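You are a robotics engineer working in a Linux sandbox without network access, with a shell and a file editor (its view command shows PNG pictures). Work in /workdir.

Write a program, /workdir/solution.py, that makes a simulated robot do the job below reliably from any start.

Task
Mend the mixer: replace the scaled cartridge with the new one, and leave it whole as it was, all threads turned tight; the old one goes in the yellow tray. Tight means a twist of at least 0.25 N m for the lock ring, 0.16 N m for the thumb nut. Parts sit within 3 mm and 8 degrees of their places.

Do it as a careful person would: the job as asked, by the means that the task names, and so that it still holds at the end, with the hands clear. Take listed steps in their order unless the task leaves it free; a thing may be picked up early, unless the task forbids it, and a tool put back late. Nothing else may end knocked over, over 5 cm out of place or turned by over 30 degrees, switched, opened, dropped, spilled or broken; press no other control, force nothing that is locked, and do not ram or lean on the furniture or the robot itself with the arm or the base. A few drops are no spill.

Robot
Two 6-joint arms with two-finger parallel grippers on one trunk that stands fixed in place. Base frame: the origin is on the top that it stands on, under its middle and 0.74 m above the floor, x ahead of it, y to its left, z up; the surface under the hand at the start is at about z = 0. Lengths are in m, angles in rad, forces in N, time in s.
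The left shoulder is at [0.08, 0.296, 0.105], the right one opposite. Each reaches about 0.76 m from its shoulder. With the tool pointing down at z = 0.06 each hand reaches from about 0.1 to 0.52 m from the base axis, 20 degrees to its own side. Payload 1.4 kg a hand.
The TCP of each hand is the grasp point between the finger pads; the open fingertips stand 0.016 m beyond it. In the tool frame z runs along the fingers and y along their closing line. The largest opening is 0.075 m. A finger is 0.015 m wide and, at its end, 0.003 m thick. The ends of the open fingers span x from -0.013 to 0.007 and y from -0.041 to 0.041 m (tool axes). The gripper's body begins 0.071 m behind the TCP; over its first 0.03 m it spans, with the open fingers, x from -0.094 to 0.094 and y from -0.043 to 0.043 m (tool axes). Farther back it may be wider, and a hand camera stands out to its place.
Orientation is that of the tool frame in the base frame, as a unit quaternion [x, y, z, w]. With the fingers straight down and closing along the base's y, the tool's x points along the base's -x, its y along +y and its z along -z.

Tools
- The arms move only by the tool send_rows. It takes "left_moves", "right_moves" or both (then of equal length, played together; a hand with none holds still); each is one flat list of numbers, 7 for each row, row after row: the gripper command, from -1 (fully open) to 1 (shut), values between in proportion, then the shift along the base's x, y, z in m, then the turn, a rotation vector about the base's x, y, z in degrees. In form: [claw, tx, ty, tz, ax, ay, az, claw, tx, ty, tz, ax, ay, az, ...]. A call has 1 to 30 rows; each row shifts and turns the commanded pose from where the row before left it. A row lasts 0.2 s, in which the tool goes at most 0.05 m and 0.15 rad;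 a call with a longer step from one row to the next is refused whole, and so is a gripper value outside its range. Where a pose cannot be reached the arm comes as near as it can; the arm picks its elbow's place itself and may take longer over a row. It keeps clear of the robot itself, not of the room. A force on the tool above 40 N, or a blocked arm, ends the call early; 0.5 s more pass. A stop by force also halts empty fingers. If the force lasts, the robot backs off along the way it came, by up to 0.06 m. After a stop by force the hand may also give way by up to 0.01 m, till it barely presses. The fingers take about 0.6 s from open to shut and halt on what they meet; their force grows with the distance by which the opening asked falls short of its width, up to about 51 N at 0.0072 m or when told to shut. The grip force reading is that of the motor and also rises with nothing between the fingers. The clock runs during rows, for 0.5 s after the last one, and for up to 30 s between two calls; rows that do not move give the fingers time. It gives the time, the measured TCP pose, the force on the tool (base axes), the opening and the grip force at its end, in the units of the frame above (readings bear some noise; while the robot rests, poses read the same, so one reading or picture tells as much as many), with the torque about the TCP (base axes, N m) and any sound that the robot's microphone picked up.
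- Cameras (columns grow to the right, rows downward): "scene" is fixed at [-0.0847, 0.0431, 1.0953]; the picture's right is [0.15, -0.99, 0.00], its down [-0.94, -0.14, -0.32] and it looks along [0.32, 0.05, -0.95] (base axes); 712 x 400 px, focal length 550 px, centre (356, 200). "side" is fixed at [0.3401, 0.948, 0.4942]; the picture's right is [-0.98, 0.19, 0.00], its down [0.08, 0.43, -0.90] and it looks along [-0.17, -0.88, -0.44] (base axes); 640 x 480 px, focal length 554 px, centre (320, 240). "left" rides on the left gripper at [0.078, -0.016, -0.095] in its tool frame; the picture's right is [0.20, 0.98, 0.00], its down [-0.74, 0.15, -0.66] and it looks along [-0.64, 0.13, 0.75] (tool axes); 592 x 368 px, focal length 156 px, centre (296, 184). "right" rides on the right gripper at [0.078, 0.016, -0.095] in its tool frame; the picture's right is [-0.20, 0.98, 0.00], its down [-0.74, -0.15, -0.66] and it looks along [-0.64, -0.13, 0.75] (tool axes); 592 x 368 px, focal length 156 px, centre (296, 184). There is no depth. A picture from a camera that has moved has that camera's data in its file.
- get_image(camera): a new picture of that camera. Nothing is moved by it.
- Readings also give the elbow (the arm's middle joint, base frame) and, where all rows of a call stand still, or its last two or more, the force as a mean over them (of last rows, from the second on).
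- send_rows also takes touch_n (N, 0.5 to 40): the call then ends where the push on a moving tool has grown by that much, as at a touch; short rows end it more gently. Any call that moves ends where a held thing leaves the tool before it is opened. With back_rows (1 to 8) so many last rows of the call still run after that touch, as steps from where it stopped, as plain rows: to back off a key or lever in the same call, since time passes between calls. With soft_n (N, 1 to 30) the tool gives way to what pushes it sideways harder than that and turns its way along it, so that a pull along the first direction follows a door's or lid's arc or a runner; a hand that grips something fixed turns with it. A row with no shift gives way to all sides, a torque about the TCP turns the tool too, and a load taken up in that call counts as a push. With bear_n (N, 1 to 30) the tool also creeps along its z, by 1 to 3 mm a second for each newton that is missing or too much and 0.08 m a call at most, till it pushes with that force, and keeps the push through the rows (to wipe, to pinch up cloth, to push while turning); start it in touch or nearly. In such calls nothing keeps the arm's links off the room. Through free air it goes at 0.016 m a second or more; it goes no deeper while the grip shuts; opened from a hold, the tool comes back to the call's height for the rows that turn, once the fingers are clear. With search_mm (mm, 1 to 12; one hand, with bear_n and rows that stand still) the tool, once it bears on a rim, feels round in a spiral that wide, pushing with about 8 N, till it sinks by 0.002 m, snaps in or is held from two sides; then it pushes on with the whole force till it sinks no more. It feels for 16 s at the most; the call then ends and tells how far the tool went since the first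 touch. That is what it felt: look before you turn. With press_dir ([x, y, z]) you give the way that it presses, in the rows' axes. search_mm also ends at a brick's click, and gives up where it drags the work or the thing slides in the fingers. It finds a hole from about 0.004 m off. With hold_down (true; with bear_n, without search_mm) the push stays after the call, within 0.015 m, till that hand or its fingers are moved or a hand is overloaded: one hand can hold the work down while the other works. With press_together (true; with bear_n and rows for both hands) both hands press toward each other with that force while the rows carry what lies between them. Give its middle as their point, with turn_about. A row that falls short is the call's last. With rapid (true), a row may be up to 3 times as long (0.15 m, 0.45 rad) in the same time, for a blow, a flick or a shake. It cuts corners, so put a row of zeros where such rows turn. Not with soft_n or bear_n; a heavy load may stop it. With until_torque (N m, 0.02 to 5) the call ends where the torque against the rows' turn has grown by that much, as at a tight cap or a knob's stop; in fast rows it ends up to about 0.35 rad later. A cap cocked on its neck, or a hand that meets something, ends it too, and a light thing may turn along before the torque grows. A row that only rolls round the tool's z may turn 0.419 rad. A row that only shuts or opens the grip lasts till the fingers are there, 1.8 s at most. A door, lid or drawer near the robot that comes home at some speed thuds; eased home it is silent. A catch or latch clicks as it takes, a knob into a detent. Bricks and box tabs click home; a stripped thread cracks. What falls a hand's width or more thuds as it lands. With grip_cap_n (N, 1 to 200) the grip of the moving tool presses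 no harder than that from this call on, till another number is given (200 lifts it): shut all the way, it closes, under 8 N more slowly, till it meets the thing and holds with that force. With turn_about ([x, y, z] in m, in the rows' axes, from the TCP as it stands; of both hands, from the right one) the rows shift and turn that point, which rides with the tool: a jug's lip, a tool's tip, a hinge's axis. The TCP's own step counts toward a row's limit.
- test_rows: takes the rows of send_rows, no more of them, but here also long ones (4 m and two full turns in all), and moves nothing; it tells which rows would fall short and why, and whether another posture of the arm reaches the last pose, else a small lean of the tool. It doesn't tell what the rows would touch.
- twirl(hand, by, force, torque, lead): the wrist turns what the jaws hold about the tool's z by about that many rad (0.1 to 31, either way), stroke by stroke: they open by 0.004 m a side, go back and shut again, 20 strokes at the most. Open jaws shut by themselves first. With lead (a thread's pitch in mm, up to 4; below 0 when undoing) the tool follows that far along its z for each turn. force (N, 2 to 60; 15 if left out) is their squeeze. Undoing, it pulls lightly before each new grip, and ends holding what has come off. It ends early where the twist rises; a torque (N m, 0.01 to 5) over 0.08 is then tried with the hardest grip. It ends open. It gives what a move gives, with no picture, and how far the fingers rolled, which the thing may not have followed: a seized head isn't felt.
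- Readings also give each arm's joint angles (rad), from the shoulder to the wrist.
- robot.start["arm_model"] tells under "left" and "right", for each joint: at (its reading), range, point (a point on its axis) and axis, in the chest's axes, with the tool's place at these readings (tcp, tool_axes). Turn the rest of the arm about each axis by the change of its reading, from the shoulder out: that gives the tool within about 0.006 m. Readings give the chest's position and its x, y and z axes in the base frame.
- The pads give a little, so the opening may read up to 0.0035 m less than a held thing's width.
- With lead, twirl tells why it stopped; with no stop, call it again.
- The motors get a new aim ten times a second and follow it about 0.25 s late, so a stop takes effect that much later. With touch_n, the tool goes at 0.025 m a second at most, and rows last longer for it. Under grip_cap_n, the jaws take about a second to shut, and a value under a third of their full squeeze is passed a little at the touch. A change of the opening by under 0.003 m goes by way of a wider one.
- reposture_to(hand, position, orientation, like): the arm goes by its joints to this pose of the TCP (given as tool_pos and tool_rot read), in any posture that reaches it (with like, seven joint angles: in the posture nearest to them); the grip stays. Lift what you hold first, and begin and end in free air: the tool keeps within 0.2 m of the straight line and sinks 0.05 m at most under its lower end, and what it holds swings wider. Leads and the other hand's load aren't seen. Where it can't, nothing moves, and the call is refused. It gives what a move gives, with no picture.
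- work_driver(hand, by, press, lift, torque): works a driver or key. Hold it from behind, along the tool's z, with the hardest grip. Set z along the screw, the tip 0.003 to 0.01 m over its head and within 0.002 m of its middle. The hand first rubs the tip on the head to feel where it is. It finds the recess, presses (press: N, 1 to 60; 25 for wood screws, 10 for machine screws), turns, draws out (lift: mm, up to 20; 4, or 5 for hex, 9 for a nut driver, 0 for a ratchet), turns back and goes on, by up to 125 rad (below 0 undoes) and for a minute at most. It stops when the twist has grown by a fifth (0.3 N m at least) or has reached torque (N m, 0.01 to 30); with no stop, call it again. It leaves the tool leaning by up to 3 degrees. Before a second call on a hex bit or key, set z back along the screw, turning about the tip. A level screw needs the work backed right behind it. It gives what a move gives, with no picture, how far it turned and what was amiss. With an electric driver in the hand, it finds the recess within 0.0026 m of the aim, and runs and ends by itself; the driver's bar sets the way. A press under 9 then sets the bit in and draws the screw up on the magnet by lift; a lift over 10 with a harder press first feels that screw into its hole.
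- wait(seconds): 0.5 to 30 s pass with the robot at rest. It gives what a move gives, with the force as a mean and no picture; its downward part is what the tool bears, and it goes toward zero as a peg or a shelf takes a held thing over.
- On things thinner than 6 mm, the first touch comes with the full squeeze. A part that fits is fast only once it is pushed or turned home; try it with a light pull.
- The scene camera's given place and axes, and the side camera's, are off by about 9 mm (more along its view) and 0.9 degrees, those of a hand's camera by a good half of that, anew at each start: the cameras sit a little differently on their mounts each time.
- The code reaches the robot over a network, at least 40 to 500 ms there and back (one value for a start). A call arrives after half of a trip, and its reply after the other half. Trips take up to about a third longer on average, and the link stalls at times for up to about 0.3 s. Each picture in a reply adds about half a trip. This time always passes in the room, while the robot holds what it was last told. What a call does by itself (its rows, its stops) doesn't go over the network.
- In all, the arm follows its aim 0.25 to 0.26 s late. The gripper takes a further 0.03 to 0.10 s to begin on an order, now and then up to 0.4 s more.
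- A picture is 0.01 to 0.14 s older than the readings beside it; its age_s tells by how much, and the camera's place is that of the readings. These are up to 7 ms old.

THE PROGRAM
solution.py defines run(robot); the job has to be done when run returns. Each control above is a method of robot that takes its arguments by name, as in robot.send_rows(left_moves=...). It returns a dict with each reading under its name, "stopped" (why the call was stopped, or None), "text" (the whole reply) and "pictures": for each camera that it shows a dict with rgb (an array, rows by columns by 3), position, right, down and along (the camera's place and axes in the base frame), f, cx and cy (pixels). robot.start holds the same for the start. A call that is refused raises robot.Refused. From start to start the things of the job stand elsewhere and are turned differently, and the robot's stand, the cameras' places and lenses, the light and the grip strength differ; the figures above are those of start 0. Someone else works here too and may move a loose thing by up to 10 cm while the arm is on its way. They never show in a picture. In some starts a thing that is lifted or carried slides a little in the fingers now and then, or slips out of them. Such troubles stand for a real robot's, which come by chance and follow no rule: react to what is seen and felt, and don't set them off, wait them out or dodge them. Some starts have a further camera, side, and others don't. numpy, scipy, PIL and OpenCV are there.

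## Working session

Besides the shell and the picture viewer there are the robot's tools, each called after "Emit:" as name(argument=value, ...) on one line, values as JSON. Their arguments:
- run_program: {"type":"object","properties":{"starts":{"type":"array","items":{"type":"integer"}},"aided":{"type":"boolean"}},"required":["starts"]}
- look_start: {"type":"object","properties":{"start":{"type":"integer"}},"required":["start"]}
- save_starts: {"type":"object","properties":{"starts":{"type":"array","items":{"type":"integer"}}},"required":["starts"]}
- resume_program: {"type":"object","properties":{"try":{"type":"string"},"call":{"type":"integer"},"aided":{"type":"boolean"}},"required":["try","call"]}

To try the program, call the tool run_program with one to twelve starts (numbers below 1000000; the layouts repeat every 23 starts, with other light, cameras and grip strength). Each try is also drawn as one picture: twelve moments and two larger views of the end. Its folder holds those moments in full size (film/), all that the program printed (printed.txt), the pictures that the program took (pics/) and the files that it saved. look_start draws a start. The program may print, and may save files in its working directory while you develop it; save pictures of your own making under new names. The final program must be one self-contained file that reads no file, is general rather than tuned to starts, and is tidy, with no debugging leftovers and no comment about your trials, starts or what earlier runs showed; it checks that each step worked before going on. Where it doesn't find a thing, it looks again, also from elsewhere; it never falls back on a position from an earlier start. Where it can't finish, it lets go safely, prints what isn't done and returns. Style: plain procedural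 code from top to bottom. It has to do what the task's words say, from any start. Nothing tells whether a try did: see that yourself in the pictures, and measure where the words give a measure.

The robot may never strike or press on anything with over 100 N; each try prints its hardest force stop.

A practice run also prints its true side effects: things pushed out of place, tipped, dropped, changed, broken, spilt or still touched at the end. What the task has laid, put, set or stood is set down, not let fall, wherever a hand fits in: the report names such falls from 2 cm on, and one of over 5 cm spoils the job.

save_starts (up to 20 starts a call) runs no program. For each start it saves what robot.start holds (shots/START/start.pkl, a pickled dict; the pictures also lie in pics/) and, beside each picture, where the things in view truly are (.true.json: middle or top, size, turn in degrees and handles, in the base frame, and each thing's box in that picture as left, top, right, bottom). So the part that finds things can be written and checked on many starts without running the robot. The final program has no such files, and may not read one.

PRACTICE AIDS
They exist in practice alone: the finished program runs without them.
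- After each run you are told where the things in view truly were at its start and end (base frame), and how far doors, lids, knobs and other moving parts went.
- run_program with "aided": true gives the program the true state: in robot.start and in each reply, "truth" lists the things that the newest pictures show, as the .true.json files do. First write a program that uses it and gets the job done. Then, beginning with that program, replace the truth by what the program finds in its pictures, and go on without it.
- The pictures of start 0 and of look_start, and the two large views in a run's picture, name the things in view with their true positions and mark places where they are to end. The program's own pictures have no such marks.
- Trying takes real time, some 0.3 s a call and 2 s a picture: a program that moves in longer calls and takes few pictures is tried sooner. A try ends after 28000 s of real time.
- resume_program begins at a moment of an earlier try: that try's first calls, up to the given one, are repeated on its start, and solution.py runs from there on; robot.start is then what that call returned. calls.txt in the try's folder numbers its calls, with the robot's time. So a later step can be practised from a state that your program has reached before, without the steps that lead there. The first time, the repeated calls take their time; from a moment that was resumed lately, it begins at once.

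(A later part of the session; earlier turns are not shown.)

```bash
cd /workdir && cat src/2_see.py
```

```text
# ---------------------------------------------------------------- shapes
# A shape is a list of convex pieces, each given by points on it.

def lathe(*profile, count=40):
    a = np.arange(count) * 2 * np.pi / count
    return np.vstack([np.c_[r * np.cos(a), r * np.sin(a), np.full(count, z)] for r, z in profile])


def box(xs, ys, zs, rounding=0):
    corners = np.array([[x, y, z] for x in np.add(xs, [rounding, -rounding])
                        for y in np.add(ys, [rounding, -rounding]) for z in np.add(zs, [rounding, -rounding])])
    if not rounding:
        return corners
    ball = lathe(*[(np.cos(e), np.sin(e)) for e in np.linspace(-np.pi / 2, np.pi / 2, 13)], count=16)
    return (corners[:, None] + rounding * ball).reshape(-1, 3)


def placed(shape, position, axes):
    return [piece @ axes.T + position for piece in shape]


def fingers(width):
    """Both fingers in the hand's frame."""
    levels = [box((-.0048, .0071), (-.0001, .0027), (-.001, -.001)),
              box((-.0274, .0068), (.0006, .0075), (-.027, -.027)),
              box((-.0545, .007), (.0027, .0197), (-.057, -.057))]
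    return [(np.vstack(levels[k:k + 2]) + [0, width / 2, 0]) * [1, side, 1] for side in (1, -1) for k in (0, 1)]


PALM = box((-.058, .04), (-.094, .094), (-.13, -.078))
CAMERA_PLACE = np.array([.078, -.016, -.1091])
CAMERA_AXES = turn(deg([-34.335, -27.945, 74.696]))
TRUNK = [lathe((.06, 0), (.06, .02), count=12), lathe((.025, 0), (.025, 1), count=12)]

# The mixer, from the foot of its axis, with the spout along -x.
PLATE = box((-.0498, .0552), (-.085, .085), (.0008, .0228), .0074)
ON_PLATE = [lathe((.030, .018), (.028, .093), (.022, .104)), box((-.1, 0), (-.014, .014), (.05, .082)),
            box((-.013, .013), (-.108, -.088), (0, .004)), box((-.013, .013), (.088, .108), (0, .004))]

# Its parts, each from the foot of its own axis. seat: the height of that in the mixer; entry: the
# height at which it must be well centred; grip: where the fingertips go; width: what they then
# read; gap: how far they open for it; faces: outlines that pictures show well, with their colours.
BARREL = lathe((.0173, 0), (.0173, .035))
LUG = box((-.02, -.016), (-.002, .002), (.028, .035))
NECK = [lathe((.0129, .035), (.0129, .0403)), lathe((.0097, .04), (.0097, .0563))]
SPINDLE = [box((-.0044, .0044), (-.0044, .0044), (.0563, .0678)), lathe((.0026, .06), (.0026, .0843), count=16)]
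CARTRIDGE = [BARREL, LUG] + NECK + SPINDLE
DOTS = [lathe((.0029, .02), count=16) + [-.0682, side, 0] for side in (-.004, .004)]


def describe(name, seat, entry, grip, width, gap, solid, faces, **special):
    usual = dict(mark=faces[0][1], keyed=False, slope=0, thread=None, place=None)
    return SimpleNamespace(name=name, seat=seat, entry=entry, grip=np.array(grip), width=width, gap=gap,
                           solid=solid, faces=faces, **{**usual, **special})


OLD, NEW = (describe(name, .070, .110, (0, 0, .046), .0187, .04, CARTRIDGE,
                     [(CARTRIDGE, "any"), (SPINDLE, "yellow")], keyed=True, mark=mark)
            for name, mark in (("old cartridge", "any"), ("new cartridge", "blue")))
RING = describe("lock ring", .093, .111, (0, 0, .006), .047, .07, [lathe((.0238, 0), (.0238, .016))],
                [([lathe((.0239, 0), (.0239, .0146), (.0226, .016))], "yellow")],
                thread=SimpleNamespace(angle=deg(1080), length=.005, swing=deg(80), clutch=22, snug=.14, tight=.42))
COLLAR = describe("limit collar", .112, .131, (0, 0, .003), .0285, .05, [lathe((.0145, 0), (.0145, .009))],
                  [([lathe((.0147, 0), (.0147, .009))], "reddish")], mark="red")
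DOME = describe("cover dome", .092, .116, (0, 0, .006), .0525, .075,
                [lathe((.0265, 0), (.0265, .0185), (.0195, .033))],
                [([lathe((.0193, .033))], "chrome")])
HANDLE = describe("handle", .126, .162, (-.03, 0, .009), .0215, .045,
                  [lathe((.016, 0), (.016, .02)), box((-.08, 0), (-.011, .011), (.013, .02))],
                  [([lathe((.0162, .0197)), box((-.0787, 0), (-.0104, .0104), (.017, .019))], "chrome"),
                   (DOTS[:1], "blue"), (DOTS[1:], "red")], keyed=True, slope=deg(11))
NUT = describe("thumb nut", .146, .162, (0, 0, .006), .024, .045, [lathe((.0125, 0), (.0125, .016))],
               [([lathe((.0122, .0137), (.0107, .016))], "chrome")],
               thread=SimpleNamespace(angle=deg(1400), length=.004, swing=deg(55), clutch=28, snug=.1, tight=.3))
TRAY = [box((-.065, .065), (-.05, .05), (.016, .016))]
PARTS = [OLD, NEW, RING, COLLAR, DOME, HANDLE, NUT]
DROOP = deg(4)                       # of the handle without its nut


def mixer(estimate=None):
    x, y, yaw = (now.estimate if estimate is None else estimate)[8:LASTING]
    return np.array([x, y, 0]), spin(yaw)


def on_plate(estimate=None):
    fitted = [piece + UP * part.seat for part in now.fitted for piece in part.solid]
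    return placed(ON_PLATE + fitted, *mixer(estimate))


def in_hand():
    """All that rides on the hand, in its frame."""
    held = placed(now.held.part.solid, now.held.position, now.held.axes) if now.held else []
    return fingers(opening()) + [PALM] + held


# ---------------------------------------------------------------- colours
# Pictures are divided by the table's colour, which takes out exposure and colour cast.

def hues(rgb):
    r, g, b = np.moveaxis(np.log(np.maximum(rgb, 0) + .1), -1, 0)
    return r - g, b - g, rgb[..., 1]


def balanced(rgb):
    rgb = np.asarray(rgb, np.float32)
    small = cv2.blur(rgb, (5, 5))[::4, ::4].reshape(-1, 3)
    greenness = small[:, 1] / (small[:, 0] + 15)
    table = np.median(small[greenness >= np.percentile(greenness, 85)], axis=0)
    table = np.median(small[coloured(small / table, "table")], axis=0)
    return rgb / table


def coloured(rgb, colour):
    red, blue, light = hues(rgb)
    if colour == "table":
        return (np.abs(red) < .13) & (np.abs(blue) < .2)
    if colour == "any":
        return ~coloured(rgb, "table")
    if colour == "white":
        return (red > .1) & (red < .5) & (blue > .03) & (blue < .45) & (light > 1.15)
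    if colour == "dark":
        return (red > .05) & (light < .85)
    if colour == "chrome":
        return (red > .13) & (red < .7) & (blue > -.35)
    if colour == "reddish":
        return red > .13
    if colour == "red":
        return (red > .65) & (red + blue > .35)
    if colour == "blue":
        return (blue > .4) & (blue - red > .4)
    return (blue < -.4) & (red > .1) & (red + blue < .35)


def edge_strength(slope, colour):
    """How strongly a change of the channels speaks for leaving the colour."""
    if colour in ("any", "chrome", "reddish", "red"):
        return np.linalg.norm(slope, axis=-1)
    return slope @ {"white": [-.5, 0, -.5], "dark": [.3, .6, .1], "blue": [0, .7, -.7], "yellow": [-.6, 0, .6]}[colour]


# ---------------------------------------------------------------- cameras

def take_picture():
    picture = now.robot.get_image(camera="left")["pictures"]["left"]
    return SimpleNamespace(rgb=balanced(picture["rgb"]), f=picture["f"],
                           centre=np.array([picture["cx"], picture["cy"]]) - .5)


def view_from(picture, position, axes, hidden, mount=None):
    """A picture with the camera's place for a pose of the hand, and the shapes that block its view."""
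    mount = now.mount if mount is None else mount
    return SimpleNamespace(rgb=picture.rgb, f=picture.f, centre=picture.centre,
                           position=position + axes @ (CAMERA_PLACE + mount[:3]),
                           axes=axes @ turn(mount[3:]) @ CAMERA_AXES, hidden=hidden)


def look(hidden=()):
    return view_from(take_picture(), *hand(), placed(in_hand(), *hand()) + list(hidden))


def project(view, points):
    local = (points - view.position) @ view.axes
    return view.f * local[..., :2] / np.maximum(local[..., 2:], 1e-3) + view.centre


def in_front(view, piece):
    """A convex piece without what lies behind the camera."""
    depth = ((piece - view.position) @ view.axes[:, 2:]) - .01
    ahead = depth[:, 0] > 0
    share = depth[ahead, None] / (depth[ahead, None] - depth[~ahead])
    return np.vstack([piece[ahead], (piece[ahead, None] * (1 - share) + piece[~ahead] * share).reshape(-1, 3)])


def cover(view, shape, margin=0):
    """Mask of the pixels that a shape covers."""
    mask = np.zeros(view.rgb.shape[:2], np.uint8)
    for piece in shape:
        pixels = np.round(project(view, in_front(view, piece)) * 8).astype(np.int32)
        if len(pixels):
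            cv2.fillConvexPoly(mask, cv2.convexHull(pixels), 1, shift=3)
    return cv2.dilate(mask, disc(margin))


def sample(image, pixels, method=cv2.INTER_LINEAR):
    pixels = np.atleast_3d(pixels.T).T.astype(np.float32)
    return cv2.remap(image, pixels[..., 0], pixels[..., 1], method)


# ---------------------------------------------------------------- maps of the table

CELL = .002
GRID = np.stack(np.meshgrid(np.arange(-.2, .75, CELL), np.arange(-.4, .95, CELL), [0.], indexing="ij"), -1)[:, :, 0]


def cells(points):
    """The row and column of GRID under points."""
    index = np.round((points - GRID[0, 0])[..., :2] / CELL).astype(int)
    return tuple(np.moveaxis(np.clip(index, 0, np.subtract(GRID.shape[:2], 1)), -1, 0))


def distances(point):
    return np.linalg.norm((GRID - point)[..., :2], axis=2)


def disc(radius):
    return cv2.getStructuringElement(cv2.MORPH_ELLIPSE, (2 * radius + 1,) * 2)


def from_above(view, colour, z):
    """For each cell of GRID at the height z: 1 if it shows the colour, 0 if not, and 0.5 if it is not seen."""
    mask = (coloured(view.rgb, colour) - .5) * (cover(view, view.hidden, 2) == 0)
    return sample(mask.astype(np.float32), project(view, GRID + UP * z)) + .5


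def relief(shape):
    """The height of a shape over each cell of GRID, and -1 beside it."""
    heights = np.full(GRID.shape[:2], -1, np.float32)
    for piece in sorted(shape, key=lambda piece: piece[:, 2].max()):
        corners = np.column_stack(cells(piece)[::-1]).astype(np.int32)
        cv2.fillConvexPoly(heights, cv2.convexHull(corners), float(piece[:, 2].max()))
    return heights


def likeness(mask, shape):
    """For each cell, how well the mask is filled under the shape and empty around it (up to 1)."""
    inside = (relief(placed(shape, GRID[70, 70], np.eye(3)))[:141, :141] > -1).astype(np.uint8)
    around = cv2.dilate(inside, disc(7)) - cv2.dilate(inside, disc(3))
    return cv2.filter2D(mask, -1, inside / inside.sum() - around / around.sum())


def peaks(scores, count):
    """The best few (score, place on the table, index of the map) in several maps of scores."""
    best, which = np.max(scores, 0), np.argmax(scores, 0)
    for _ in range(count):
        cell = np.unravel_index(best.argmax(), best.shape)
        yield best[cell], GRID[cell], which[cell]
        cv2.circle(best, (int(cell[1]), int(cell[0])), 10, -9, -1)


# ---------------------------------------------------------------- fitting outlines

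def outline(view, shape):
    """Visible spots on a shape's outline: each lies between two of its points and has a normal."""
    height, width = view.rgb.shape[:2]
    pixels = [project(view, piece) for piece in shape]
    hulls = [cv2.convexHull(p.astype(np.float32), returnPoints=False)[:, 0] for p in pixels]
    sides = [np.roll(p[h], -1, 0) - p[h] for p, h in zip(pixels, hulls)]
    lengths = [np.linalg.norm(s, axis=1) + 1e-9 for s in sides]
    normals = [np.c_[s[:, 1], -s[:, 0]] / n[:, None] for s, n in zip(sides, lengths)]
    mask, spots, first = cover(view, view.hidden, 2), [], 0
    for k, hull in enumerate(hulls):
        along = np.r_[0, np.cumsum(lengths[k])]
        marks = np.arange(1e-10, along[-1], max(1.7, along[-1] / 400))
        side = np.searchsorted(along, marks) - 1
        i, j, n = hull[side], np.roll(hull, -1)[side], normals[k][side]
        blend = ((marks - along[side]) / lengths[k][side])[:, None]
        at = project(view, shape[k][i] * (1 - blend) + shape[k][j] * blend)
        shown = (at > 4).all(1) & (at < [width - 5, height - 5]).all(1)
        shown &= sample(mask, at, cv2.INTER_NEAREST)[0] == 0
        for other in set(range(len(shape))) - {k}:
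            reach = (pixels[other][hulls[other]] * normals[other]).sum(1)
            shown &= ((at + n) @ normals[other].T - reach).max(1) > .7
        spots.append([v[shown] for v in (i + first, j + first, blend, n, at)])
        first += len(shape[k])
    return [np.concatenate(column) for column in zip(*spots)]


def match_outline(view, shape, colour, reach):
    """Pair the spots of the outline with edges of the colour up to `reach` pixels from them."""
    i, j, blend, normal, at = outline(view, shape)
    if not len(i):
        return (i, j, blend, normal, at), 0
    steps = np.arange(-reach - 3, reach + 3.01, .25)
    pixels = at[:, None] + steps[:, None] * normal[:, None]
    tangent = np.c_[-normal[:, 1], normal[:, 0]][:, None]
    rgb = sum(sample(view.rgb, pixels + side * tangent, cv2.INTER_CUBIC) for side in (-.7, 0, .7)) / 3
    fall = edge_strength(4 * gaussian_filter1d(rgb, 2., axis=1, order=1), colour)
    inside = coloured(rgb, colour)
    edge = (fall >= np.roll(fall, 1, 1)) & (fall > np.roll(fall, -1, 1)) & np.roll(inside, 7, 1)
    edge &= np.roll(coloured(rgb, "table") if colour == "white" else ~inside | (colour == "dark"), -10, 1)
    strength = (fall * edge)[:, 12:-12]
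    best, rows = strength.argmax(1) + 12, np.arange(len(i))
    before, peak, after = fall[rows, best - 1], fall[rows, best], fall[rows, best + 1]
    offset = steps[best] + .125 * (before - after) / np.minimum(before - 2 * peak + after, -1e-6)
    found = strength.max(1) > .035
    return [v[found] for v in (i, j, blend, normal, at + offset[:, None] * normal)], len(i)


def misfit(view, shape, pairs):
    i, j, blend, normal, edge = pairs
    points = np.vstack(shape)
    return ((project(view, points[i] * (1 - blend) + points[j] * blend) - edge) * normal).sum(1)


def fit_outline(scene, start, covariance, reaches):
    """Adjust the numbers x until shapes fit their pictures; scene(x) lists (view, shape, colour).

    Gives x, its covariance, and the number and share of the visible spots that fit."""
    x, weight = start, np.linalg.inv(np.linalg.cholesky(covariance))
    for reach in reaches:
        matches = [match_outline(*seen, reach) for seen in scene(x)]

        def misfits(x):
            return np.concatenate([misfit(view, shape, m[0]) for (view, shape, _), m in zip(scene(x), matches)])

        def residuals(x):
            r = misfits(x) / (.3 + .15 * reach)
            return np.r_[1.5 * np.sign(r) * np.sqrt(np.log1p(r * r)), weight @ (x - start)]

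        result = least_squares(residuals, x, x_scale=.01, ftol=1e-4)
        x = result.x
    count = int((np.abs(misfits(x)) < 1).sum())
    return SimpleNamespace(x=x, covariance=np.linalg.inv(result.jac.T @ result.jac),
                           count=count, share=count / max(sum(m[1] for m in matches), 1))
```

```bash
cd /workdir && cat src/3_find.py
```

```text
# ---------------------------------------------------------------- finding the mixer

def station(azimuth, radius=TRAVEL_RADIUS):
    """A pose to look at the table from, clear of everything on it."""
    azimuth = np.clip(azimuth, deg(-58), deg(110))
    return around_arm(radius, azimuth, TRAVEL_HEIGHT), tool_axes(azimuth)


def calibrate_camera():
    """Find how the camera sits on the hand from the outlines of the fingers."""
    shots = []
    for width in (.03, FULL_OPENING):
        grip(width)
        shots.append((take_picture(), opening()))
    roots = [box((-.06, .01), (-.07, .07), (-.07, -.047))]
    fit = fit_outline(lambda x: [(view_from(picture, np.zeros(3), np.eye(3), roots, x), fingers(width), "dark")
                                 for picture, width in shots],
                      np.zeros(6), np.diag([.004] * 3 + [.005] * 3) ** 2, (14, 10, 6, 3, 2, 1.5))
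    if fit.share > .5:
        now.mount = fit.x
    return fit.share > .5


def locate(picture=None, reaches=(6, 3, 2, 1.5), share=.4):
    """Improve the estimate of the arm's errors and the mixer's place from the outline of its plate."""
    picture, own = picture or take_picture(), in_hand()

    def scene(x):
        pose = hand(estimate=x)
        return [(view_from(picture, *pose, placed(own, *pose) + on_plate(x)), placed([PLATE], *mixer(x)), "white")]

    covariance = np.diag(ESTIMATE_SPREAD ** 2)
    covariance[:LASTING, :LASTING] = now.covariance[:LASTING, :LASTING]
    fit = fit_outline(scene, np.r_[now.estimate[:LASTING], np.zeros(6)], covariance, reaches)
    good = fit.count > 40 and fit.share > share
    if good:
        now.estimate, now.covariance = fit.x, fit.covariance
    return good


def spot_mixer():
    """Look for the white plate in one picture."""
    view, yaws = look(), deg(np.arange(-40, 41, 5))
    white = from_above(view, "white", PLATE[:, 2].max())
    scores = [likeness(white, placed([PLATE], np.zeros(3), spin(yaw))) - (distances(now.foot) > .45) for yaw in yaws]
    for score, place, which in peaks(scores, 3):
        now.estimate[8:LASTING] = *place[:2], yaws[which]
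        if score > .45 and locate(view, (20, 14, 8, 4, 2, 1.5), .7):
            return True
    return False


def find_mixer():
    for azimuth, radius in ((-28, .2), (-5, .26), (-50, .26), (-15, .17), (25, .22)):
        travel(*station(deg(azimuth), radius))
        if spot_mixer():
            break
    else:
        raise Stuck("the mixer is not to be seen")
    azimuth, seen = azimuth_of(mixer()[0]), 0
    for outward, sideways, roll, lean in ((-.02, 0, 0, 13), (-.04, -.06, 40, 18), (.02, 0, 0, 24),
                                          (-.07, .12, -40, 18), (-.05, 0, 50, 18), (0, 0, -45, 16)):
        travel(mixer()[0] + spin(azimuth) @ [outward, sideways, .2], tool_axes(azimuth + deg(roll), deg(lean)))
        seen += locate(reaches=(10, 6, 3, 2, 1.5))
    if seen < 3:
        raise Stuck("the mixer's plate is not seen well enough")


def bearing(sightings, marks):
    """The turn about its axis at which a part's blue marks fit the pictures, and how they stand out.

    sightings: (view, the part's position)."""
    yaws = deg(np.arange(-180, 180))
    points = marks @ np.swapaxes(turn(UP * yaws[:, None]), 1, 2)
    score = np.zeros(len(yaws))
    for view, position in sightings:
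        pixels = project(view, points + position)
        blue = np.maximum(sample(view.rgb, pixels) @ [0, -1.3, 1], 0).mean(1)
        shown = sample(cover(view, view.hidden, 1), pixels).max(1) == 0
        score += shown * np.maximum(blue - np.maximum(np.roll(blue, 16), np.roll(blue, -16)), 0)
    score = gaussian_filter1d(score, 3, mode="wrap")
    return yaws[score.argmax()], score.max()


# ---------------------------------------------------------------- finding things on the table

def resting(part, position, yaw):
    """The pose of a part that stands on the table; the handle tips onto its lever."""
    return position + UP * part.solid[0][:, 0].max() * np.sin(part.slope), spin(yaw) @ turn([0, -part.slope, 0])


def fixtures():
    return TRUNK + placed([PLATE[::9]], *mixer()) + on_plate() + [lathe((.08, 0), (.08, .1)) + now.foot]


def fit_part(part, picture, start, covariance, reaches):
    """Fit x, y, z, turn and apparent size of a part that stands on the table."""
    view = view_from(picture, *hand(), placed(in_hand(), *hand()) + on_plate())

    def scene(x):
        position, axes = resting(part, x[:3], x[3])
        return [(view, placed(shape, position, axes * (1 + x[4])), colour) for shape, colour in part.faces]

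    fit = fit_outline(scene, start, covariance, reaches)
    fit.view = view
    return fit


def search(part):
    """Look for a part in one picture, best near its last known place. Gives a fit or None."""
    picture, shape = take_picture(), part.faces[0][0][:1 if part is NEW else 9]
    others = [piece for other in PARTS if other.place and other is not part
              for piece in placed(other.solid, *other.place)]
    view = view_from(picture, *hand(), placed(in_hand(), *hand()) + fixtures())
    mask = from_above(view, part.mark, np.vstack(shape)[:, 2].mean())
    yaws = deg(np.arange(0, 360, 10)) if part is HANDLE else [0]
    doubt = 9. * (distances(now.foot) > .65) + .2 * (relief(others) > -1)
    if part.place:
        doubt += .7 * distances(part.place[0])
    scores = [likeness(mask, placed(shape, np.zeros(3), spin(yaw))) - doubt for yaw in yaws]
    spread = np.diag([.01, .01, .002, .15 if part is HANDLE else 1e-4, .015]) ** 2
    z = part.place[0][2] - resting(part, np.zeros(3), 0)[0][2] if part.place else 0
    fits = [(score, fit_part(part, picture, np.r_[place[:2], z, yaws[which], 0], spread, (6, 4, 2.5, 1.5)))
            for score, place, which in peaks(scores, 3) if score > .15]
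    fits = [(score + fit.share, fit) for score, fit in fits if fit.share > .2]
    return max(fits, key=lambda pair: pair[0])[1] if fits else None


def find(part):
    """Look for a part from where it should be in view, then from all around."""
    first = azimuth_of(part.place[0]) if part.place else deg(-55)
    for azimuth in [first, first + .4, first - .4] + sorted(deg([-55, -20, 20, 60, 100]), key=lambda a: abs(a - first)):
        travel(*station(azimuth))
        fit = search(part)
        if fit:
            part.place = resting(part, fit.x[:3], fit.x[3])
            return fit
    raise Stuck(f"the {part.name} is not to be seen")


def track(part, fit):
    """Improve a part's fit with a new picture. None if it is no longer there."""
    drift = np.diag([.001, .001, .0004, .005 * (part is HANDLE), .003]) ** 2
    fit = fit_part(part, take_picture(), fit.x, fit.covariance + drift, (6, 4, 2.5, 1.5))
    if fit.share < .2:
        return None
    part.place = resting(part, fit.x[:3], fit.x[3])
    return fit


def find_tray():
    """The middle of the tray's floor."""
    for azimuth in deg([-55, -35, -15, 15, 50]):
        travel(*station(azimuth))
        place = see_tray()
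        if place is not None:
            return place
    raise Stuck("the yellow tray is not to be seen")


def see_tray():
    yellow = from_above(look(on_plate()), "yellow", TRAY[0][0, 2])
    scores = [likeness(yellow, placed(TRAY, np.zeros(3), spin(yaw))) - (distances(now.foot) > .72)
              for yaw in deg(np.arange(0, 180, 10))]
    score, place, _ = next(peaks(scores, 1))
    return place if score > .45 else None


def free_spot(part):
    """A place with room for a part and the fingers, on the free side of the arm."""
    for azimuth in deg([75, 95, 55]):
        travel(*station(azimuth))
        free = cv2.medianBlur(np.uint8(from_above(look(), "table", 0) > .6), 5)
        taken = relief(fixtures() + [piece for other in PARTS if other.place
                                     for piece in placed(other.solid, *other.place)]) > -1
        room = cv2.distanceTransform(free * ~taken, cv2.DIST_L2, 5) * CELL
        options = []
        for radius in np.arange(.22, .37, .02):
            for angle in azimuth + deg(np.arange(-32, 33, 4)):
                spot = around_arm(radius, angle, 0)
                footprint = np.vstack(placed(part.solid, spot, spin(angle)))
                options.append((min(room[cells(footprint)].min(), .07) - .02 * abs(radius - .3) - .002 * angle, spot))
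        score, spot = max(options, key=lambda option: option[0])
        if score > .03:
            return spot
    raise Stuck("there is no free place on the table")


# ---------------------------------------------------------------- choosing a grip

def surroundings(part, margin):
    """The height of all that the hand must keep clear of when it goes for a part, grown by a margin."""
    others = [piece for other in PARTS if other.place and other is not part
              for piece in placed(other.solid, *other.place)]
    return cv2.dilate(relief(fixtures() + others), disc(round(margin / CELL))) + margin


def clear(position, axes, gap, heights):
    edges = [piece[:8] + (piece[8:] - piece[:8]) * t for piece in fingers(gap) for t in np.linspace(0, 1, 6)]
    points = np.vstack(edges + [lathe((.1, -.085), (.07, -.085), (.04, -.085), (.1, -.15))]) @ axes.T + position
    return np.all(points[:, 2] > heights[cells(points)])


def suits_mixer(part, yaw, lean):
    """Whether a part that is gripped so, relative to itself, can be fitted without a new grip."""
    base, axes = mixer()
    return lean == LEAN and not (part.keyed and abs(wrap(heading(axes) + yaw - azimuth_of(base))) > deg(62))


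def choose_grip(part):
    """The heading and lean of the hand relative to a part on the table."""
    position, axes = part.place
    point = position + axes @ part.grip
    options = [(yaw, lean) for lean in (LEAN, deg(21), deg(29), deg(37))
               for yaw in (deg([0, 180]) if part is HANDLE else deg(np.arange(-180, 180, 10)))]

    def effort(option):
        roll = abs(wrap(heading(axes) + option[0] - azimuth_of(point)))
        at_mixer = abs(wrap(heading(mixer()[1]) + option[0] - azimuth_of(mixer()[0]))) * part.keyed
        return roll ** 2 + 2 * option[1] + (at_mixer ** 2 if suits_mixer(part, *option) else 10)

    wide, narrow = surroundings(part, .01), surroundings(part, .004)
    costs = {}
    for option in options:
        r = axes @ tool_axes(*option)
        cramped = 0 if clear(point, r, part.gap, wide) else 3 if clear(point, r, part.gap, narrow) else 30
        costs[option] = effort(option) + cramped
    for option in sorted(options, key=costs.get):
        if reachable(point, axes @ tool_axes(*option)):
            return option
    raise Stuck(f"the {part.name} is out of reach")
```

```bash
cd /workdir && cat src/4_job.py; cat dev/x1.py; cat dev/spy.py
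```

```text
# ---------------------------------------------------------------- holding parts

def close_on(part, squeeze=FULL_GRIP):
    grip(0, squeeze)
    return abs(opening() - part.width) < .003


def hold(part, position, axes):
    """Note that the fingers have a part that has this pose."""
    p, r = hand()
    if not part.keyed:
        axes = spin(heading(r))
    now.held = SimpleNamespace(part=part, width=opening(), position=r.T @ (position - p) * [1, 0, 1],
                               axes=r.T @ axes, turn=wrap(heading(r) - heading(axes)))
    part.place = None


def holding(position, axes):
    """The pose of the hand that gives the held part this pose."""
    r = axes @ now.held.axes.T
    return position - r @ now.held.position, r


def held_pose():
    p, r = hand()
    return p + r @ now.held.position, r @ now.held.axes


def let_go():
    part, now.held = now.held.part, None
    relax()
    grip(part.gap)
    rise()


def set_down(position, axes, move=travel):
    """Lower the held part until it stands, and leave it there."""
    part, (p, r) = now.held.part, holding(position, axes)
    move(p + UP * .012, r)
    press_down(p, r, p[2] - .012, .006)
    relax()
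    position, axes = held_pose()
    part.place = position, axes if part.keyed else np.eye(3)
    let_go()


def park(yaw=0):
    """Set the held part on a free spot, turned as nearly as can be by `yaw` from the line to the arm."""
    part = now.held.part
    spot = free_spot(part)
    roll = np.clip(wrap(yaw + now.held.turn), -deg(100), deg(100)) if part.keyed else 0
    set_down(*resting(part, spot, azimuth_of(spot) + roll - now.held.turn))


def inspect(part, fit):
    """Look at a part closely from three sides. Gives its fit, or None if it is no longer there."""
    position, axes = part.place
    yaw, lean = choose_grip(part)
    middle = position + axes @ part.grip
    yaw = azimuth_of(middle) + np.clip(wrap(heading(axes) + yaw - azimuth_of(middle)), -deg(45), deg(45))
    poses = [tool_axes(yaw + side, max(lean, LEAN)) for side in deg([-60, 0, 60])]
    heights, z = surroundings(part, .012), np.vstack(part.solid)[:, 2].max() + .022
    while z < TRAVEL_HEIGHT and not all(clear(at_height(middle, z), r, part.gap, heights) for r in poses):
        z += .02
    point, sightings = at_height(middle, min(z, TRAVEL_HEIGHT)), []
    poses = [r for r in poses if clear(point, r, part.gap, heights) and reachable(point, r)]
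    for r in poses or [tool_axes(azimuth_of(middle), max(lean, deg(21)))]:
        (go if sightings else travel)(point, r)
        fit = track(part, fit)
        if not fit:
            return None
        fit.view.hidden += placed(NECK + SPINDLE, *part.place)
        sightings.append((fit.view, fit.x[:3]))
    if part is NEW:
        fit.x[3], _ = bearing(sightings, box((-.0194, -.0184), (-.0008, .0008), (.035, .035)))
        fit.covariance[3, 3] = deg(5) ** 2
        part.place = resting(part, fit.x[:3], fit.x[3])
    return fit


def pick_up(part):
    """Take a part from the table. True if the grip suits fitting it."""
    for _ in range(5):
        grip(part.gap)
        fit = inspect(part, find(part))
        if not fit:
            continue
        yaw, lean = choose_grip(part)
        for height in (np.vstack(part.solid)[:, 2].max() + .015 - part.grip[2], 0):
            position, axes = part.place
            pose = position + axes @ part.grip + UP * height, axes @ tool_axes(yaw, lean)
            if height:
                swivel(*pose)
            else:
                go(*pose, .008)
            fit = track(part, fit)
            if not fit:
                break
        if fit and close_on(part):
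            hold(part, *part.place)
            rise()
            return suits_mixer(part, yaw, lean)
    raise Stuck(f"the {part.name} cannot be picked up")


def swivel(position, axes):
    """Turn the wrist at the present height, the way that it can turn, then sink to a pose."""
    above = at_height(position, max(position[2], hand()[0][2]))
    last = joints_for(above, axes)
    follow(sweep(now.q, last) + through([(position, axes)], last))


# ---------------------------------------------------------------- working on the mixer

def centre(pose, tries=3):
    """Bring the hand to the pose that pose() gives, correcting by looks at the plate."""
    for _ in range(tries):
        locate()
        if apart(hand()[0], pose()[0]) < .0007 and abs(hand()[0][2] - pose()[0][2]) < .0015:
            return
        nudge(*pose())


def in_mixer(height, yaw=0):
    base, axes = mixer()
    return base + UP * height, axes @ spin(yaw)


def comes_off(part):
    """Pull lightly; if the part stays, ease back."""
    p, r = hand()
    go(p + UP * .011, r, .006)
    if hand()[0][2] > p[2] + .005 and opening() > part.width - .003:
        return True
    go(p, r, .006)
    return False


def regrip(part, height, yaw, squeeze):
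    """Open, turn the wrist back and grip a threaded part anew. Gives the point to turn about."""
    point = lambda: in_mixer(height)[0] + part.grip
    follow([part.gap] + arc(point(), heading(hand()[1]), yaw))
    centre(lambda: (point(), tool_axes(yaw)), 1)
    if not close_on(part, squeeze):
        raise Stuck(f"the {part.name} is not between the fingers")
    return point()


def unscrew(part):
    thread, middle = part.thread, azimuth_of(mixer()[0])
    first, last = middle - thread.swing, middle + thread.swing
    grip(part.gap)
    travel(in_mixer(part.seat + .02)[0] + part.grip, tool_axes(middle))
    locate()
    go(in_mixer(part.seat)[0] + part.grip, tool_axes(middle), .008)
    for turned in np.arange(0, 2 * thread.angle, 2 * thread.swing):
        height = part.seat + thread.length * min(turned / thread.angle, 1)
        point = regrip(part, height, first, FULL_GRIP)
        follow(arc(point, first, last))
        hold(part, *in_mixer(height))
        if turned > thread.angle / 2 and comes_off(part):
            return
        now.held = None
    raise Stuck(f"the {part.name} does not come off")


def grip_in_place(part, lean):
    """Grip a part that merely sits on the mixer."""
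    def seat():
        position, axes = in_mixer(part.seat, yaw)
        return position, axes @ turn([0, -DROOP * (part is HANDLE), 0])

    def pose(height):
        position, axes = seat()
        return position + axes @ part.grip + UP * height, axes @ tool_axes(roll, lean)

    yaw = 0
    roll = 0 if part is HANDLE else azimuth_of(mixer()[0]) - heading(mixer()[1])
    grip(part.gap)
    travel(*pose(.025))
    locate()
    if part is HANDLE:
        found, blueness = bearing([(look(), in_mixer(part.seat - .004)[0])], (DOTS[0] + DOTS[0].mean(0)) / 2)
        yaw = wrap(found - heading(mixer()[1])) if blueness > .04 else 0
        go(*pose(.025))
    go(*pose(0), .008)
    centre(lambda: pose(0), 2)
    if not close_on(part):
        raise Stuck(f"the {part.name} is not between the fingers")
    hold(part, *seat())


def take_off(part, lean=LEAN):
    if part.thread:
        unscrew(part)
    else:
        grip_in_place(part, lean)
    now.fitted.remove(part)
    p, r = hand()
    go(p + UP * .02, r, .004)
    rise()


def lean_to_reach(point):
    for lean in deg([13, 19, 25, 31, 37]):
        axes = tool_axes(azimuth_of(point), lean)
        if reachable(point, axes) and reachable(at_height(point, .12), axes):
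            break
    return lean


def discard():
    """Take the old cartridge out and stand it in the tray."""
    tray = find_tray()
    take_off(OLD, lean_to_reach(tray + OLD.grip))
    lay_in_tray(tray)


def lay_in_tray(tray):
    for _ in range(4):
        axes = spin(azimuth_of(tray) - now.held.turn)
        travel(*holding(tray + UP * .04, axes))
        before, tray = tray, see_tray()
        if tray is None:
            tray = find_tray()
        elif apart(tray, before) < .03:
            return set_down((before + tray) / 2 + UP * .004, axes, go)
    raise Stuck("the yellow tray is not where it was seen")


def lower_into_place(part):
    """Lower the held part onto its seat, trying a little to each side if it stops short."""
    yaw = 0 if part.keyed else azimuth_of(mixer()[0]) - heading(mixer()[1])
    rest = part.seat + (part.thread.length if part.thread else 0)

    def pose(height):
        position, axes = holding(*in_mixer(height, yaw))
        return position + spin(heading(axes)) @ [*shift, 0], axes

    shift = 0, 0
    travel(*pose(TRAVEL_HEIGHT - part.grip[2]))
    centre(lambda: pose(TRAVEL_HEIGHT - part.grip[2] - .012), 2)
    for shift in .0018 * np.array([(0, 0), (1, 0), (-1, 0), (0, 1), (0, -1), (2, 0), (-2, 0), (3, 0), (-3, 0)]):
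        if not press_down(*pose(part.entry), pose(part.entry + .008)[0][2]):
            go(*pose(part.entry), .005)
            centre(lambda: pose(part.entry))
            press_down(*pose(rest), pose(rest - .012)[0][2])
        if part is NEW and rest + .003 < held_pose()[0][2] < rest + .014:
            wiggle(rest)
        if part is DOME:
            press_down(*pose(rest), pose(rest - .012)[0][2], .014)
        relax()
        if held_pose()[0][2] < rest + .0048:
            return
        p, r = hand()
        go(at_height(p, max(p[2] + .006, pose(part.entry + .01)[0][2])), r, .005)
    raise Stuck(f"the {part.name} does not go into its place")


def wiggle(rest):
    """Turn the cartridge to and fro under a light push until its lug finds the slot."""
    position, axes = held_pose()
    for yaw in deg([4, -4, 8, -8, 13, -13, 20, -20]):
        p, r = holding(position - UP * .007, spin(yaw) @ axes)
        go(p, r)
        if held_pose()[0][2] < position[2] - .002:
            press_down(p, r, p[2] - .012)
            return


def screw_down(part):
    """Turn a part down with a light grip that slips when it is snug, then tighten it with a hard one."""
    thread, middle = part.thread, azimuth_of(mixer()[0])
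    first, last = middle + thread.swing, middle - thread.swing
    yaw, point, turned, idle = heading(hand()[1]), hand()[0], 0, []
    while len(idle) < 6 or twist() < np.median(idle) + thread.snug:
        if turned > 1.6 * thread.angle:
            raise Stuck(f"the {part.name} does not come tight")
        height = part.seat + thread.length * max(1 - turned / thread.angle, 0)
        if yaw < last + .01:
            now.held, yaw = None, first
            point = regrip(part, height, first, thread.clutch)
        step = min(yaw - last, deg(40))
        follow(arc(point - UP * .001, yaw, yaw - step))
        yaw, turned = yaw - step, turned + step
        idle.append(twist())
    relax()
    now.held, yaw = None, middle + deg(25)
    point = regrip(part, part.seat, yaw, FULL_GRIP)
    while twist() < np.median(idle) + thread.tight:
        if yaw < last:
            raise Stuck(f"the {part.name} does not come tight")
        yaw -= deg(2)
        follow(through([(point, tool_axes(yaw))]))
    hold(part, *in_mixer(part.seat))


def put_on(part):
    for _ in range(3):
        if pick_up(part):
            break
        park(-azimuth_of(mixer()[0]) * (part is NEW))
    lower_into_place(part)
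    now.fitted.append(part)
    if part.thread:
        screw_down(part)
    let_go()


# ---------------------------------------------------------------- the job

def get_ready(robot):
    vars(now).update(robot=robot, estimate=ESTIMATE_START.copy(), covariance=np.diag(ESTIMATE_SPREAD ** 2),
                     mount=np.zeros(6), claw=-1., squeeze=FULL_GRIP, held=None, heard="",
                     friction=np.array([.008, .012, .015, .014, .009, .01]),
                     fitted=[OLD, RING, COLLAR, DOME, HANDLE, NUT])
    for part in PARTS:
        part.place = None
    read_model(robot.start)
    note_reading(robot.start)
    now.aim = now.q
    p, r = hand()
    go(at_height(p, .2), tool_axes(heading(r), deg(20)), .012)
    relax()
    reposture("right", [.2, -.44, .22], tool_axes(deg(-45), deg(20)))
    for azimuth in deg([70, 90, 50]):
        travel(*station(azimuth))
        if calibrate_camera():
            break
    find_mixer()


def recover(part):
    grip(FULL_OPENING)
    rise()
    if apart(part.place[0], mixer()[0]) < .05:
        locate()
        travel(*station(azimuth_of(mixer()[0]), .2))
        locate()
        raise Stuck("dropped on the mixer")
    find(part)


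def mend():
    for part in (NUT, HANDLE, DOME, COLLAR, RING):
        try:
            take_off(part)
            park()
        except Dropped:
            recover(part)
    discard()
    for part in (NEW, RING, COLLAR, DOME, HANDLE, NUT):
        for _ in range(3):
            try:
                put_on(part)
                break
            except Dropped:
                recover(part)


def run(robot):
    try:
        get_ready(robot)
        mend()
        travel(*station(deg(60)))
        print("The mixer is mended.")
    except (Stuck, robot.Refused) as trouble:
        print("Not done:", trouble)

def mend():
    rng = np.random.default_rng(0)
    mid = azimuth_of(mixer()[0])
    mr = lambda v: (np.array(v) * 1000).round().astype(int)
    grip(.045)
    travel(in_mixer(.185)[0], tool_axes(mid))
    def repo(p, r, tag):
        q = joints_for(p, r, now.q); t0 = now.reading["t"]; q0 = now.q
        try: reposture("left", *forward(q)[:2], like=np.insert(q, 2, 0).tolist())
        except now.robot.Refused as e: print(tag, "refused", e); return
        now.aim = q
        print(tag, "dt %.1f" % (now.reading["t"] - t0), "dq", mr(q - q0), "err", mr(q - now.q), _mm(hand()[0] - p), now.reading["left_ft_force"], now.reading["stopped"])
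    for k in range(8):
        repo(in_mixer(.18)[0] + rng.uniform(-1, 1, 3) * (.006 if k < 4 else .002), tool_axes(mid), "small")
    q = now.q; send([[now.claw] + [0] * 6] * 3); print("zero rows", mr(now.q - q))
    repo(in_mixer(.152)[0], tool_axes(mid), "around nut")
    repo(in_mixer(.152)[0], tool_axes(mid + .9), "roll")
    repo(in_mixer(.152)[0], tool_axes(mid - .9), "roll")
    repo(in_mixer(.19)[0], tool_axes(mid), "up")
    repo(*station(deg(70)), "far")
    repo(*station(deg(72)), "far")
    def band(tag):
        base = now.aim; out = []
        for s in (1, -1):
            for target in (base - s * .06, base + s * .0):
                (p0, r0, _), (p1, r1, _) = forward(now.aim), forward(target)
                send([[now.claw, *(p1 - p0) / 4, *np.degrees(turn_vector(r1 @ r0.T)) / 4]] * 4 + [[now.claw] + [0] * 6]); now.aim = target
            out.append(now.aim - now.q)
        print(tag, "centre", mr((out[0] + out[1]) / 2), "half", mr((out[0] - out[1]) / 2), _mm(forward(now.q)[2][:3] @ (out[0] + out[1]) / 2))
    repo(*station(deg(72), .22), "far")
    band("fresh"); band("again")
    for k in range(3):
        for j in range(5): send([[now.claw] + [0] * 6] * 30)
        band("150 zero rows")
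    for k in range(3):
        for j in range(25): send([[now.claw] + [0] * 6])
        band("25 zero calls")
    for k in range(3):
        for j in range(2): send(([[now.claw, .03, 0, 0, 0, 0, 0]] * 3 + [[now.claw, -.03, 0, 0, 0, 0, 0]] * 3) * 5)
        band("1.8 m")
    for k in range(3):
        for j in range(2): send(([[now.claw, .00304, 0, 0, 0, 0, 0]] * 1 + [[now.claw, -.00152, 0, 0, 0, 0, 0]] * 2) * 10)
        band("round")
    repo(*station(deg(72), .22), "far"); band("fresh")


# ---- development logger
import copy, functools, pickle, traceback, time as _time
_LOG, _T, _DEPTH = [], {}, [0]
_NAMES = {"old cartridge": "scaled cartridge", "handle": "mixer handle"}
_CENTRE = {"old cartridge": [-.00135, 0, .043], "new cartridge": [-.00135, 0, .043], "lock ring": [0, 0, .008], "limit collar": [0, 0, .0045],
           "cover dome": [0, 0, .0165], "handle": [-.032, 0, .01], "thumb nut": [0, 0, .008]}
_mm = lambda v: str(np.round(np.array(v, float) * 1000, 1).tolist()).replace(" ", "")


def _state():
    return copy.deepcopy(({k: v for k, v in vars(now).items() if k not in ("robot", "reading", "heard")}, PARTS))


class _Spy:
    def __init__(self, robot):
        self._r, self.start, self.Refused, self.n = robot, robot.start, robot.Refused, 0
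        for t in robot.start.get("truth", []): _T[t["name"]] = t

    def __getattr__(self, name):
        def call(**kw):
            before = _state()
            stack = [f.name for f in traceback.extract_stack()[:-1] if f.name in globals() and not f.name.startswith("_")]
            try: r = getattr(self._r, name)(**kw)
            except self.Refused as e:
                _say("REFUSED", name, e); raise
            self.n += 1
            d = {k: v for k, v in r.items() if k != "pictures"}
            d.update(n=self.n, call=name, kw=kw, before=before, stack=stack)
            for cam, p in r.get("pictures", {}).items():
                d["picture"] = {**p, "rgb": cv2.imencode(".png", np.asarray(p["rgb"]))[1].tobytes()}
                d["reading"] = {k: v for k, v in now.reading.items() if k not in ("pictures", "truth")}
            _LOG.append(d)
            for t in r.get("truth", []): _T[t["name"]] = dict(t, n=self.n)
            extra = [l for l in r["text"].split("\n") if l and not l.startswith(("t:", "left_", "right_", "chest", "left joints", "right joints"))]
            if name == "send_rows" and (extra or r["stopped"]): _say("!!", stack[-4:], r["stopped"], str(extra)[:300])
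            return r
        return call


def _say(*a):
    with open("trace.txt", "a") as f:
        print("%4d %s" % (getattr(getattr(now, "robot", None), "n", 0), " " * _DEPTH[0]), *a, file=f)
    if a[0] in ("recover", "REFUSED"): print(now.robot.n, *a)


def _true(part):
    return _T.get(_NAMES.get(part.name, part.name))


def _err(part, position, axes):
    t = _true(part)
    if not t: return "-"
    c = position + axes @ _CENTRE[part.name]
    m = _T.get("_m")
    if m is not None and apart(c, mixer()[0]) < .05: c = c - mixer()[0] + m
    return "true-est %s yaw %.0f tilt %s age %d" % (_mm((t["centre"] - c) @ spin(heading(hand()[1]))), np.degrees(wrap(deg(t["yaw"] + 90) - heading(axes))) * part.keyed, t["tilt"], now.robot.n - t.get("n", 0))


def _held():
    return ("HELD " + _err(now.held.part, *held_pose())) if now.held else ""


def _wrap(name, after=None, enter=False):
    f = globals()[name]

    @functools.wraps(f)
    def _g(*a, **k):
        if enter:
            _say(name, getattr(a[0], "name", "") if a else "", "t=%.0f" % now.reading["t"] if hasattr(now, "reading") else ""); _DEPTH[0] += 1
        try: r = f(*a, **k)
        finally: _DEPTH[0] -= enter
        if after: _say(name, after(r, *a))
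        return r
    globals()[name] = _g


def _rel():
    return _mm((hand()[0] - mixer()[0]) @ spin(heading(hand()[1])))


_fit = lambda r, part, *a: "none" if not r else "%s n=%d share %.2f x %s size %.3f %s" % (part.name, r.count, r.share, _mm(r.x[:3]), r.x[4], _err(part, *resting(part, r.x[:3], r.x[3])))
_F = {}
_fo = fit_outline
def fit_outline(*a):
    _F["f"] = _fo(*a); return _F["f"]
for _n in ("take_off", "put_on", "park", "discard", "pick_up", "lower_into_place", "screw_down", "find_mixer", "wiggle", "check_place", "recover", "stand_up", "turn_over"):
    if _n in globals(): _wrap(_n, enter=True)
_wrap("calibrate_camera", lambda r: "%s %s share %.2f" % (r, _mm(now.mount), _F["f"].share))
_wrap("locate", lambda r, *a: "%s%d %.2f hand %s play %s %s" % ("" if r else "FAILED ", _F["f"].count, _F["f"].share, _rel(), np.round(now.estimate[LASTING:] * 1000).astype(int).tolist(), _held()))
_wrap("find_mixer", lambda r: "%s friction %s" % (_mm(now.estimate[:LASTING]), _mm(now.friction)))
_wrap("search", _fit); _wrap("track", _fit)
_wrap("bearing", lambda r, *a: "%.0f blue %.2f true %s" % (np.degrees(r[0]), r[1], [(np.degrees(wrap(deg(_T[k]["yaw"] + 90))).round()) for k in ("new cartridge", "mixer handle") if k in _T]))
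_wrap("choose_grip", lambda r, part: "%s roll %.0f" % (np.degrees(r).round(), np.degrees(wrap(heading(part.place[1]) + r[0] - azimuth_of(part.place[0])))))
_wrap("close_on", lambda r, part, *a: "%s w %.4f f %.0f hand %s" % (r, opening(), now.reading["left_gripper_force"], _rel() if apart(hand()[0], mixer()[0]) < .05 else _mm(hand()[0])))
_wrap("press_down", lambda r, *a: "%s z %.1f F %s %s" % (r, 1000 * held_pose()[0][2] if now.held else 1000 * hand()[0][2], now.reading["left_ft_force"], _held()))
_wrap("comes_off", lambda r, part: "%s %s" % (r, _true(part) and _true(part)["centre"]))
_wrap("let_go", lambda r: str([(k[:9], t["centre"], t["yaw"], t["tilt"]) for k, t in _T.items() if k[0] != "_" and "centre" in t and _T.get("_last") == k]))
_wrap("free_spot", lambda r, part: _mm(r)); _wrap("see_tray", lambda r: "%s true %s" % (r is not None and _mm(r), _T.get("scrap tray", {}).get("centre")))
_wrap("screw_down", lambda r, part: "Tz %s" % [d["left_ft_torque"][2] for d in _LOG if d["stack"][-3:-1] == ["screw_down", "follow"] and d["before"][0]["fitted"][-1].name == part.name])
_hold = hold
def hold(part, *a):
    _T["_last"] = _NAMES.get(part.name, part.name); _hold(part, *a)
_run = run
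def run(robot):
    spy = _Spy(robot)
    if "thumb nut" in _T: _T["_m"] = at_height(_T["thumb nut"]["centre"], 0).round(2)
    t0 = _time.time()
    try: _run(spy)
    except Exception: print(traceback.format_exc()[-700:])
    finally:
        _say("end t=%.0f real %.0f cpu %.0f friction %s est %s" % (now.reading["t"], _time.time() - t0, _time.process_time(), _mm(now.friction), _mm(now.estimate[:LASTING])))
        pickle.dump(dict(start={k: v for k, v in robot.start.items() if k != "pictures"}, log=_LOG, end=_state()), open("log.pkl", "wb"))
```

```bash
cd /workdir && cat tools/L.py; for s in 1 3 8 13; do grep -h "screw_down Tz" runs/025_start$s/trace.txt | cut -c1-700; done
```

```text
"""exec(open('tools/L.py').read()); L=load('024_start6'); pic=at(L,n) restores state before call n"""
import glob,pickle,copy,sys,os
for _f in sorted(glob.glob('/workdir/src/*.py')):exec(open(_f).read())
np.set_printoptions(precision=4,suppress=True,linewidth=200)
def load(name):
    d=pickle.load(open(f'/workdir/runs/{name}/log.pkl','rb'));d['name']=name
    d['by']={c['n']:c for c in d['log']};return d
def truth(L,n):
    T={t['name']:t for t in L['start'].get('truth',[])}
    for c in L['log'][:n]:
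        for t in c.get('truth',[]):T[t['name']]=t
    return T
def raw(c):return cv2.imdecode(np.frombuffer(c['picture']['rgb'],np.uint8),1)
def picture_of(c):
    p=c['picture'];return SimpleNamespace(rgb=balanced(raw(c)),f=p['f'],centre=np.array([p['cx'],p['cy']])-.5)
def at(L,n,after=False):
    global take_picture
    c=L['by'][n]
    st,parts=copy.deepcopy((L['by'][n+1]['before'] if n+1 in L['by'] else L['end']) if after else c['before'])
    byname={p.name:p for p in PARTS}
    for p in parts:byname[p.name].place=p.place
    st['fitted']=[byname[p.name] for p in st['fitted']]
    if st.get('held'):st['held'].part=byname[st['held'].part.name]
    vars(now).clear();vars(now).update(st)
    rd=[d for d in L['log'][:n-(not after)] if 'left_tool_pos' in d]
    now.reading=rd[-1] if rd else L['start']
    if 'picture' in c:
        pic=picture_of(c);take_picture=lambda:pic;return pic
def pics(L,*words):return [c['n'] for c in L['log'] if 'picture' in c and all(w in c['stack'] for w in words)]
def draw(c,shapes=(),view=None,zoom=2,crop=None,text=''):
    im=cv2.resize(raw(c)[...,::-1],None,fx=zoom,fy=zoom,interpolation=cv2.INTER_CUBIC)
    for k,sh in enumerate(shapes):
        for piece in sh:
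            px=(project(view,in_front(view,piece))+.5)*zoom-.5
            if len(px):cv2.polylines(im,[cv2.convexHull(np.round(px*16).astype(np.int32))],True,[(0,0,255),(255,0,255),(0,255,255),(255,255,0)][k%4],1,cv2.LINE_AA,4)
    if crop:x,y,w,h=[int(v*zoom) for v in crop];x=max(0,x);y=max(0,y);im=im[y:y+h,x:x+w]
    im=im.copy();cv2.putText(im,f"{c['n']} {text}",(4,16),0,.5,(255,255,255),1);return im
def mont(ims,cols,path):
    h=max(i.shape[0] for i in ims);w=max(i.shape[1] for i in ims);rows=-(-len(ims)//cols);o=np.zeros((rows*h,cols*w,3),np.uint8)
    for k,i in enumerate(ims):o[k//cols*h:k//cols*h+i.shape[0],k%cols*w:k%cols*w+i.shape[1]]=i
    cv2.imwrite(path,o)
def calls(L,a,b):
    for c in L['log'][a-1:b]:
        at(L,c['n'],True);T={t['name']:(t.get('centre'),t.get('yaw'),t.get('tilt')) for t in c.get('truth',[])}
        print(c['n'],'/'.join(c['stack'][2:-1])[-50:],c['call'][:4],len(c['kw'].get('left_moves',[]))//7,(hand()[0]*1000).round(1),'w',c.get('left_gripper_width'),c.get('left_gripper_force'),'F',c.get('left_ft_force'),c.get('left_ft_torque'),c.get('stopped') or '',[l for l in c['text'].split('\n') if 'heard' in l],*[T.get(k) for k in WATCH])
WATCH=[]
def mcalls(L,a,b,name):
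    """hand/held relative to the mixer axis (world axes), mm"""
    m=np.round([t for t in L['start']['truth'] if t['name']=='cover dome'][0]['centre'],2)*[1,1,0]
    for c in L['log'][a-1:b]:
        at(L,c['n'],True);t=truth(L,c['n'])[name];p=held_pose()[0] if now.held else hand()[0]
        print(c['n'],'/'.join(c['stack'][3:-1])[-34:].ljust(34),'est',((p-mixer()[0])*1000).round(1),'true',((t['centre']-m)*1000).round(),t['yaw'],t['tilt'],'aim-q',((now.aim-now.q)*1000).round().astype(int),'F',c.get('left_ft_force'),c.get('left_ft_torque',[0,0,''])[2],[l for l in c['text'].split('\n') if 'heard' in l] or '')
 404   screw_down Tz [0.1, 0.09, 0.09, 0.16, 0.09, 0.11, 0.1, 0.11, 0.11, 0.08, 0.1, 0.07, 0.09, 0.07, 0.09, 0.11, 0.13, 0.05, 0.11, 0.1, 0.08, 0.07, 0.14, 0.11, 0.09, 0.1, 0.09, 0.31, 0.38, 0.48, 0.57]
 675   screw_down Tz [0.11, 0.04, 0.05, 0.07, 0.1, 0.04, 0.05, 0.06, 0.13, 0.07, 0.12, 0.06, 0.07, 0.1, 0.04, 0.07, 0.08, 0.08, 0.07, 0.07, 0.07, 0.06, 0.12, 0.1, 0.13, 0.08, 0.07, 0.08, 0.06, 0.08, 0.08, 0.1, 0.1, 0.12, 0.09, 0.07, 0.07, 0.08, 0.08, 0.17, 0.28, 0.35, 0.49]
 397   screw_down Tz [0.1, 0.07, 0.09, 0.14, 0.12, 0.08, 0.12, 0.05, 0.1, 0.07, 0.11, 0.09, 0.11, 0.08, 0.07, 0.11, 0.1, 0.11, 0.09, 0.13, 0.12, 0.1, 0.1, 0.12, 0.11, 0.07, 0.1, 0.14, 0.09, 0.41, 0.42, 0.67]
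 749   screw_down Tz [0.06, 0.06, 0.1, 0.12, 0.09, 0.1, 0.09, 0.04, 0.09, 0.1, 0.06, 0.1, 0.11, 0.08, 0.05, 0.09, 0.06, 0.09, 0.08, 0.08, 0.12, 0.07, 0.09, 0.11, 0.08, 0.09, 0.1, 0.12, 0.09, 0.08, 0.07, 0.13, 0.11, 0.09, 0.1, 0.06, 0.1, 0.05, 0.11, 0.11, 0.15, 0.26, 0.34, 0.34, 0.43]
 389   screw_down Tz [0.11, 0.1, 0.12, 0.13, 0.08, 0.09, 0.11, 0.1, 0.07, 0.11, 0.12, 0.11, 0.12, 0.11, 0.11, 0.12, 0.08, 0.12, 0.11, 0.11, 0.08, 0.09, 0.1, 0.13, 0.1, 0.1, 0.15, 0.34, 0.42, 0.61]
 647   screw_down Tz [0.07, 0.07, 0.11, 0.13, 0.09, 0.12, 0.09, 0.06, 0.1, 0.1, 0.1, 0.08, 0.11, 0.13, 0.11, 0.09, 0.07, 0.09, 0.06, 0.03, 0.06, 0.11, 0.11, 0.08, 0.1, 0.13, 0.09, 0.09, 0.08, 0.08, 0.08, 0.1, 0.08, 0.05, 0.06, 0.08, 0.08, 0.1, 0.09, 0.21, 0.22, 0.26, 0.27, 0.3, 0.34, 0.38, 0.38, 0.46]
 420   screw_down Tz [0.13, 0.09, 0.12, 0.1, 0.11, 0.11, 0.1, 0.09, 0.12, 0.12, 0.12, 0.08, 0.17, 0.12, 0.14, 0.16, 0.14, 0.08, 0.1, 0.12, 0.14, 0.1, 0.11, 0.1, 0.07, 0.06, 0.14, 0.59, 0.39, 0.63]
 674   screw_down Tz [0.12, 0.09, 0.12, 0.12, 0.12, 0.1, 0.11, 0.09, 0.11, 0.12, 0.11, 0.13, 0.09, 0.12, 0.1, 0.1, 0.07, 0.09, 0.08, 0.09, 0.11, 0.09, 0.15, 0.11, 0.11, 0.11, 0.1, 0.12, 0.13, 0.13, 0.09, 0.1, 0.07, 0.1, 0.11, 0.13, 0.13, 0.06, 0.05, 0.24, 0.25, 0.3, 0.3, 0.35, 0.4, 0.48]
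```

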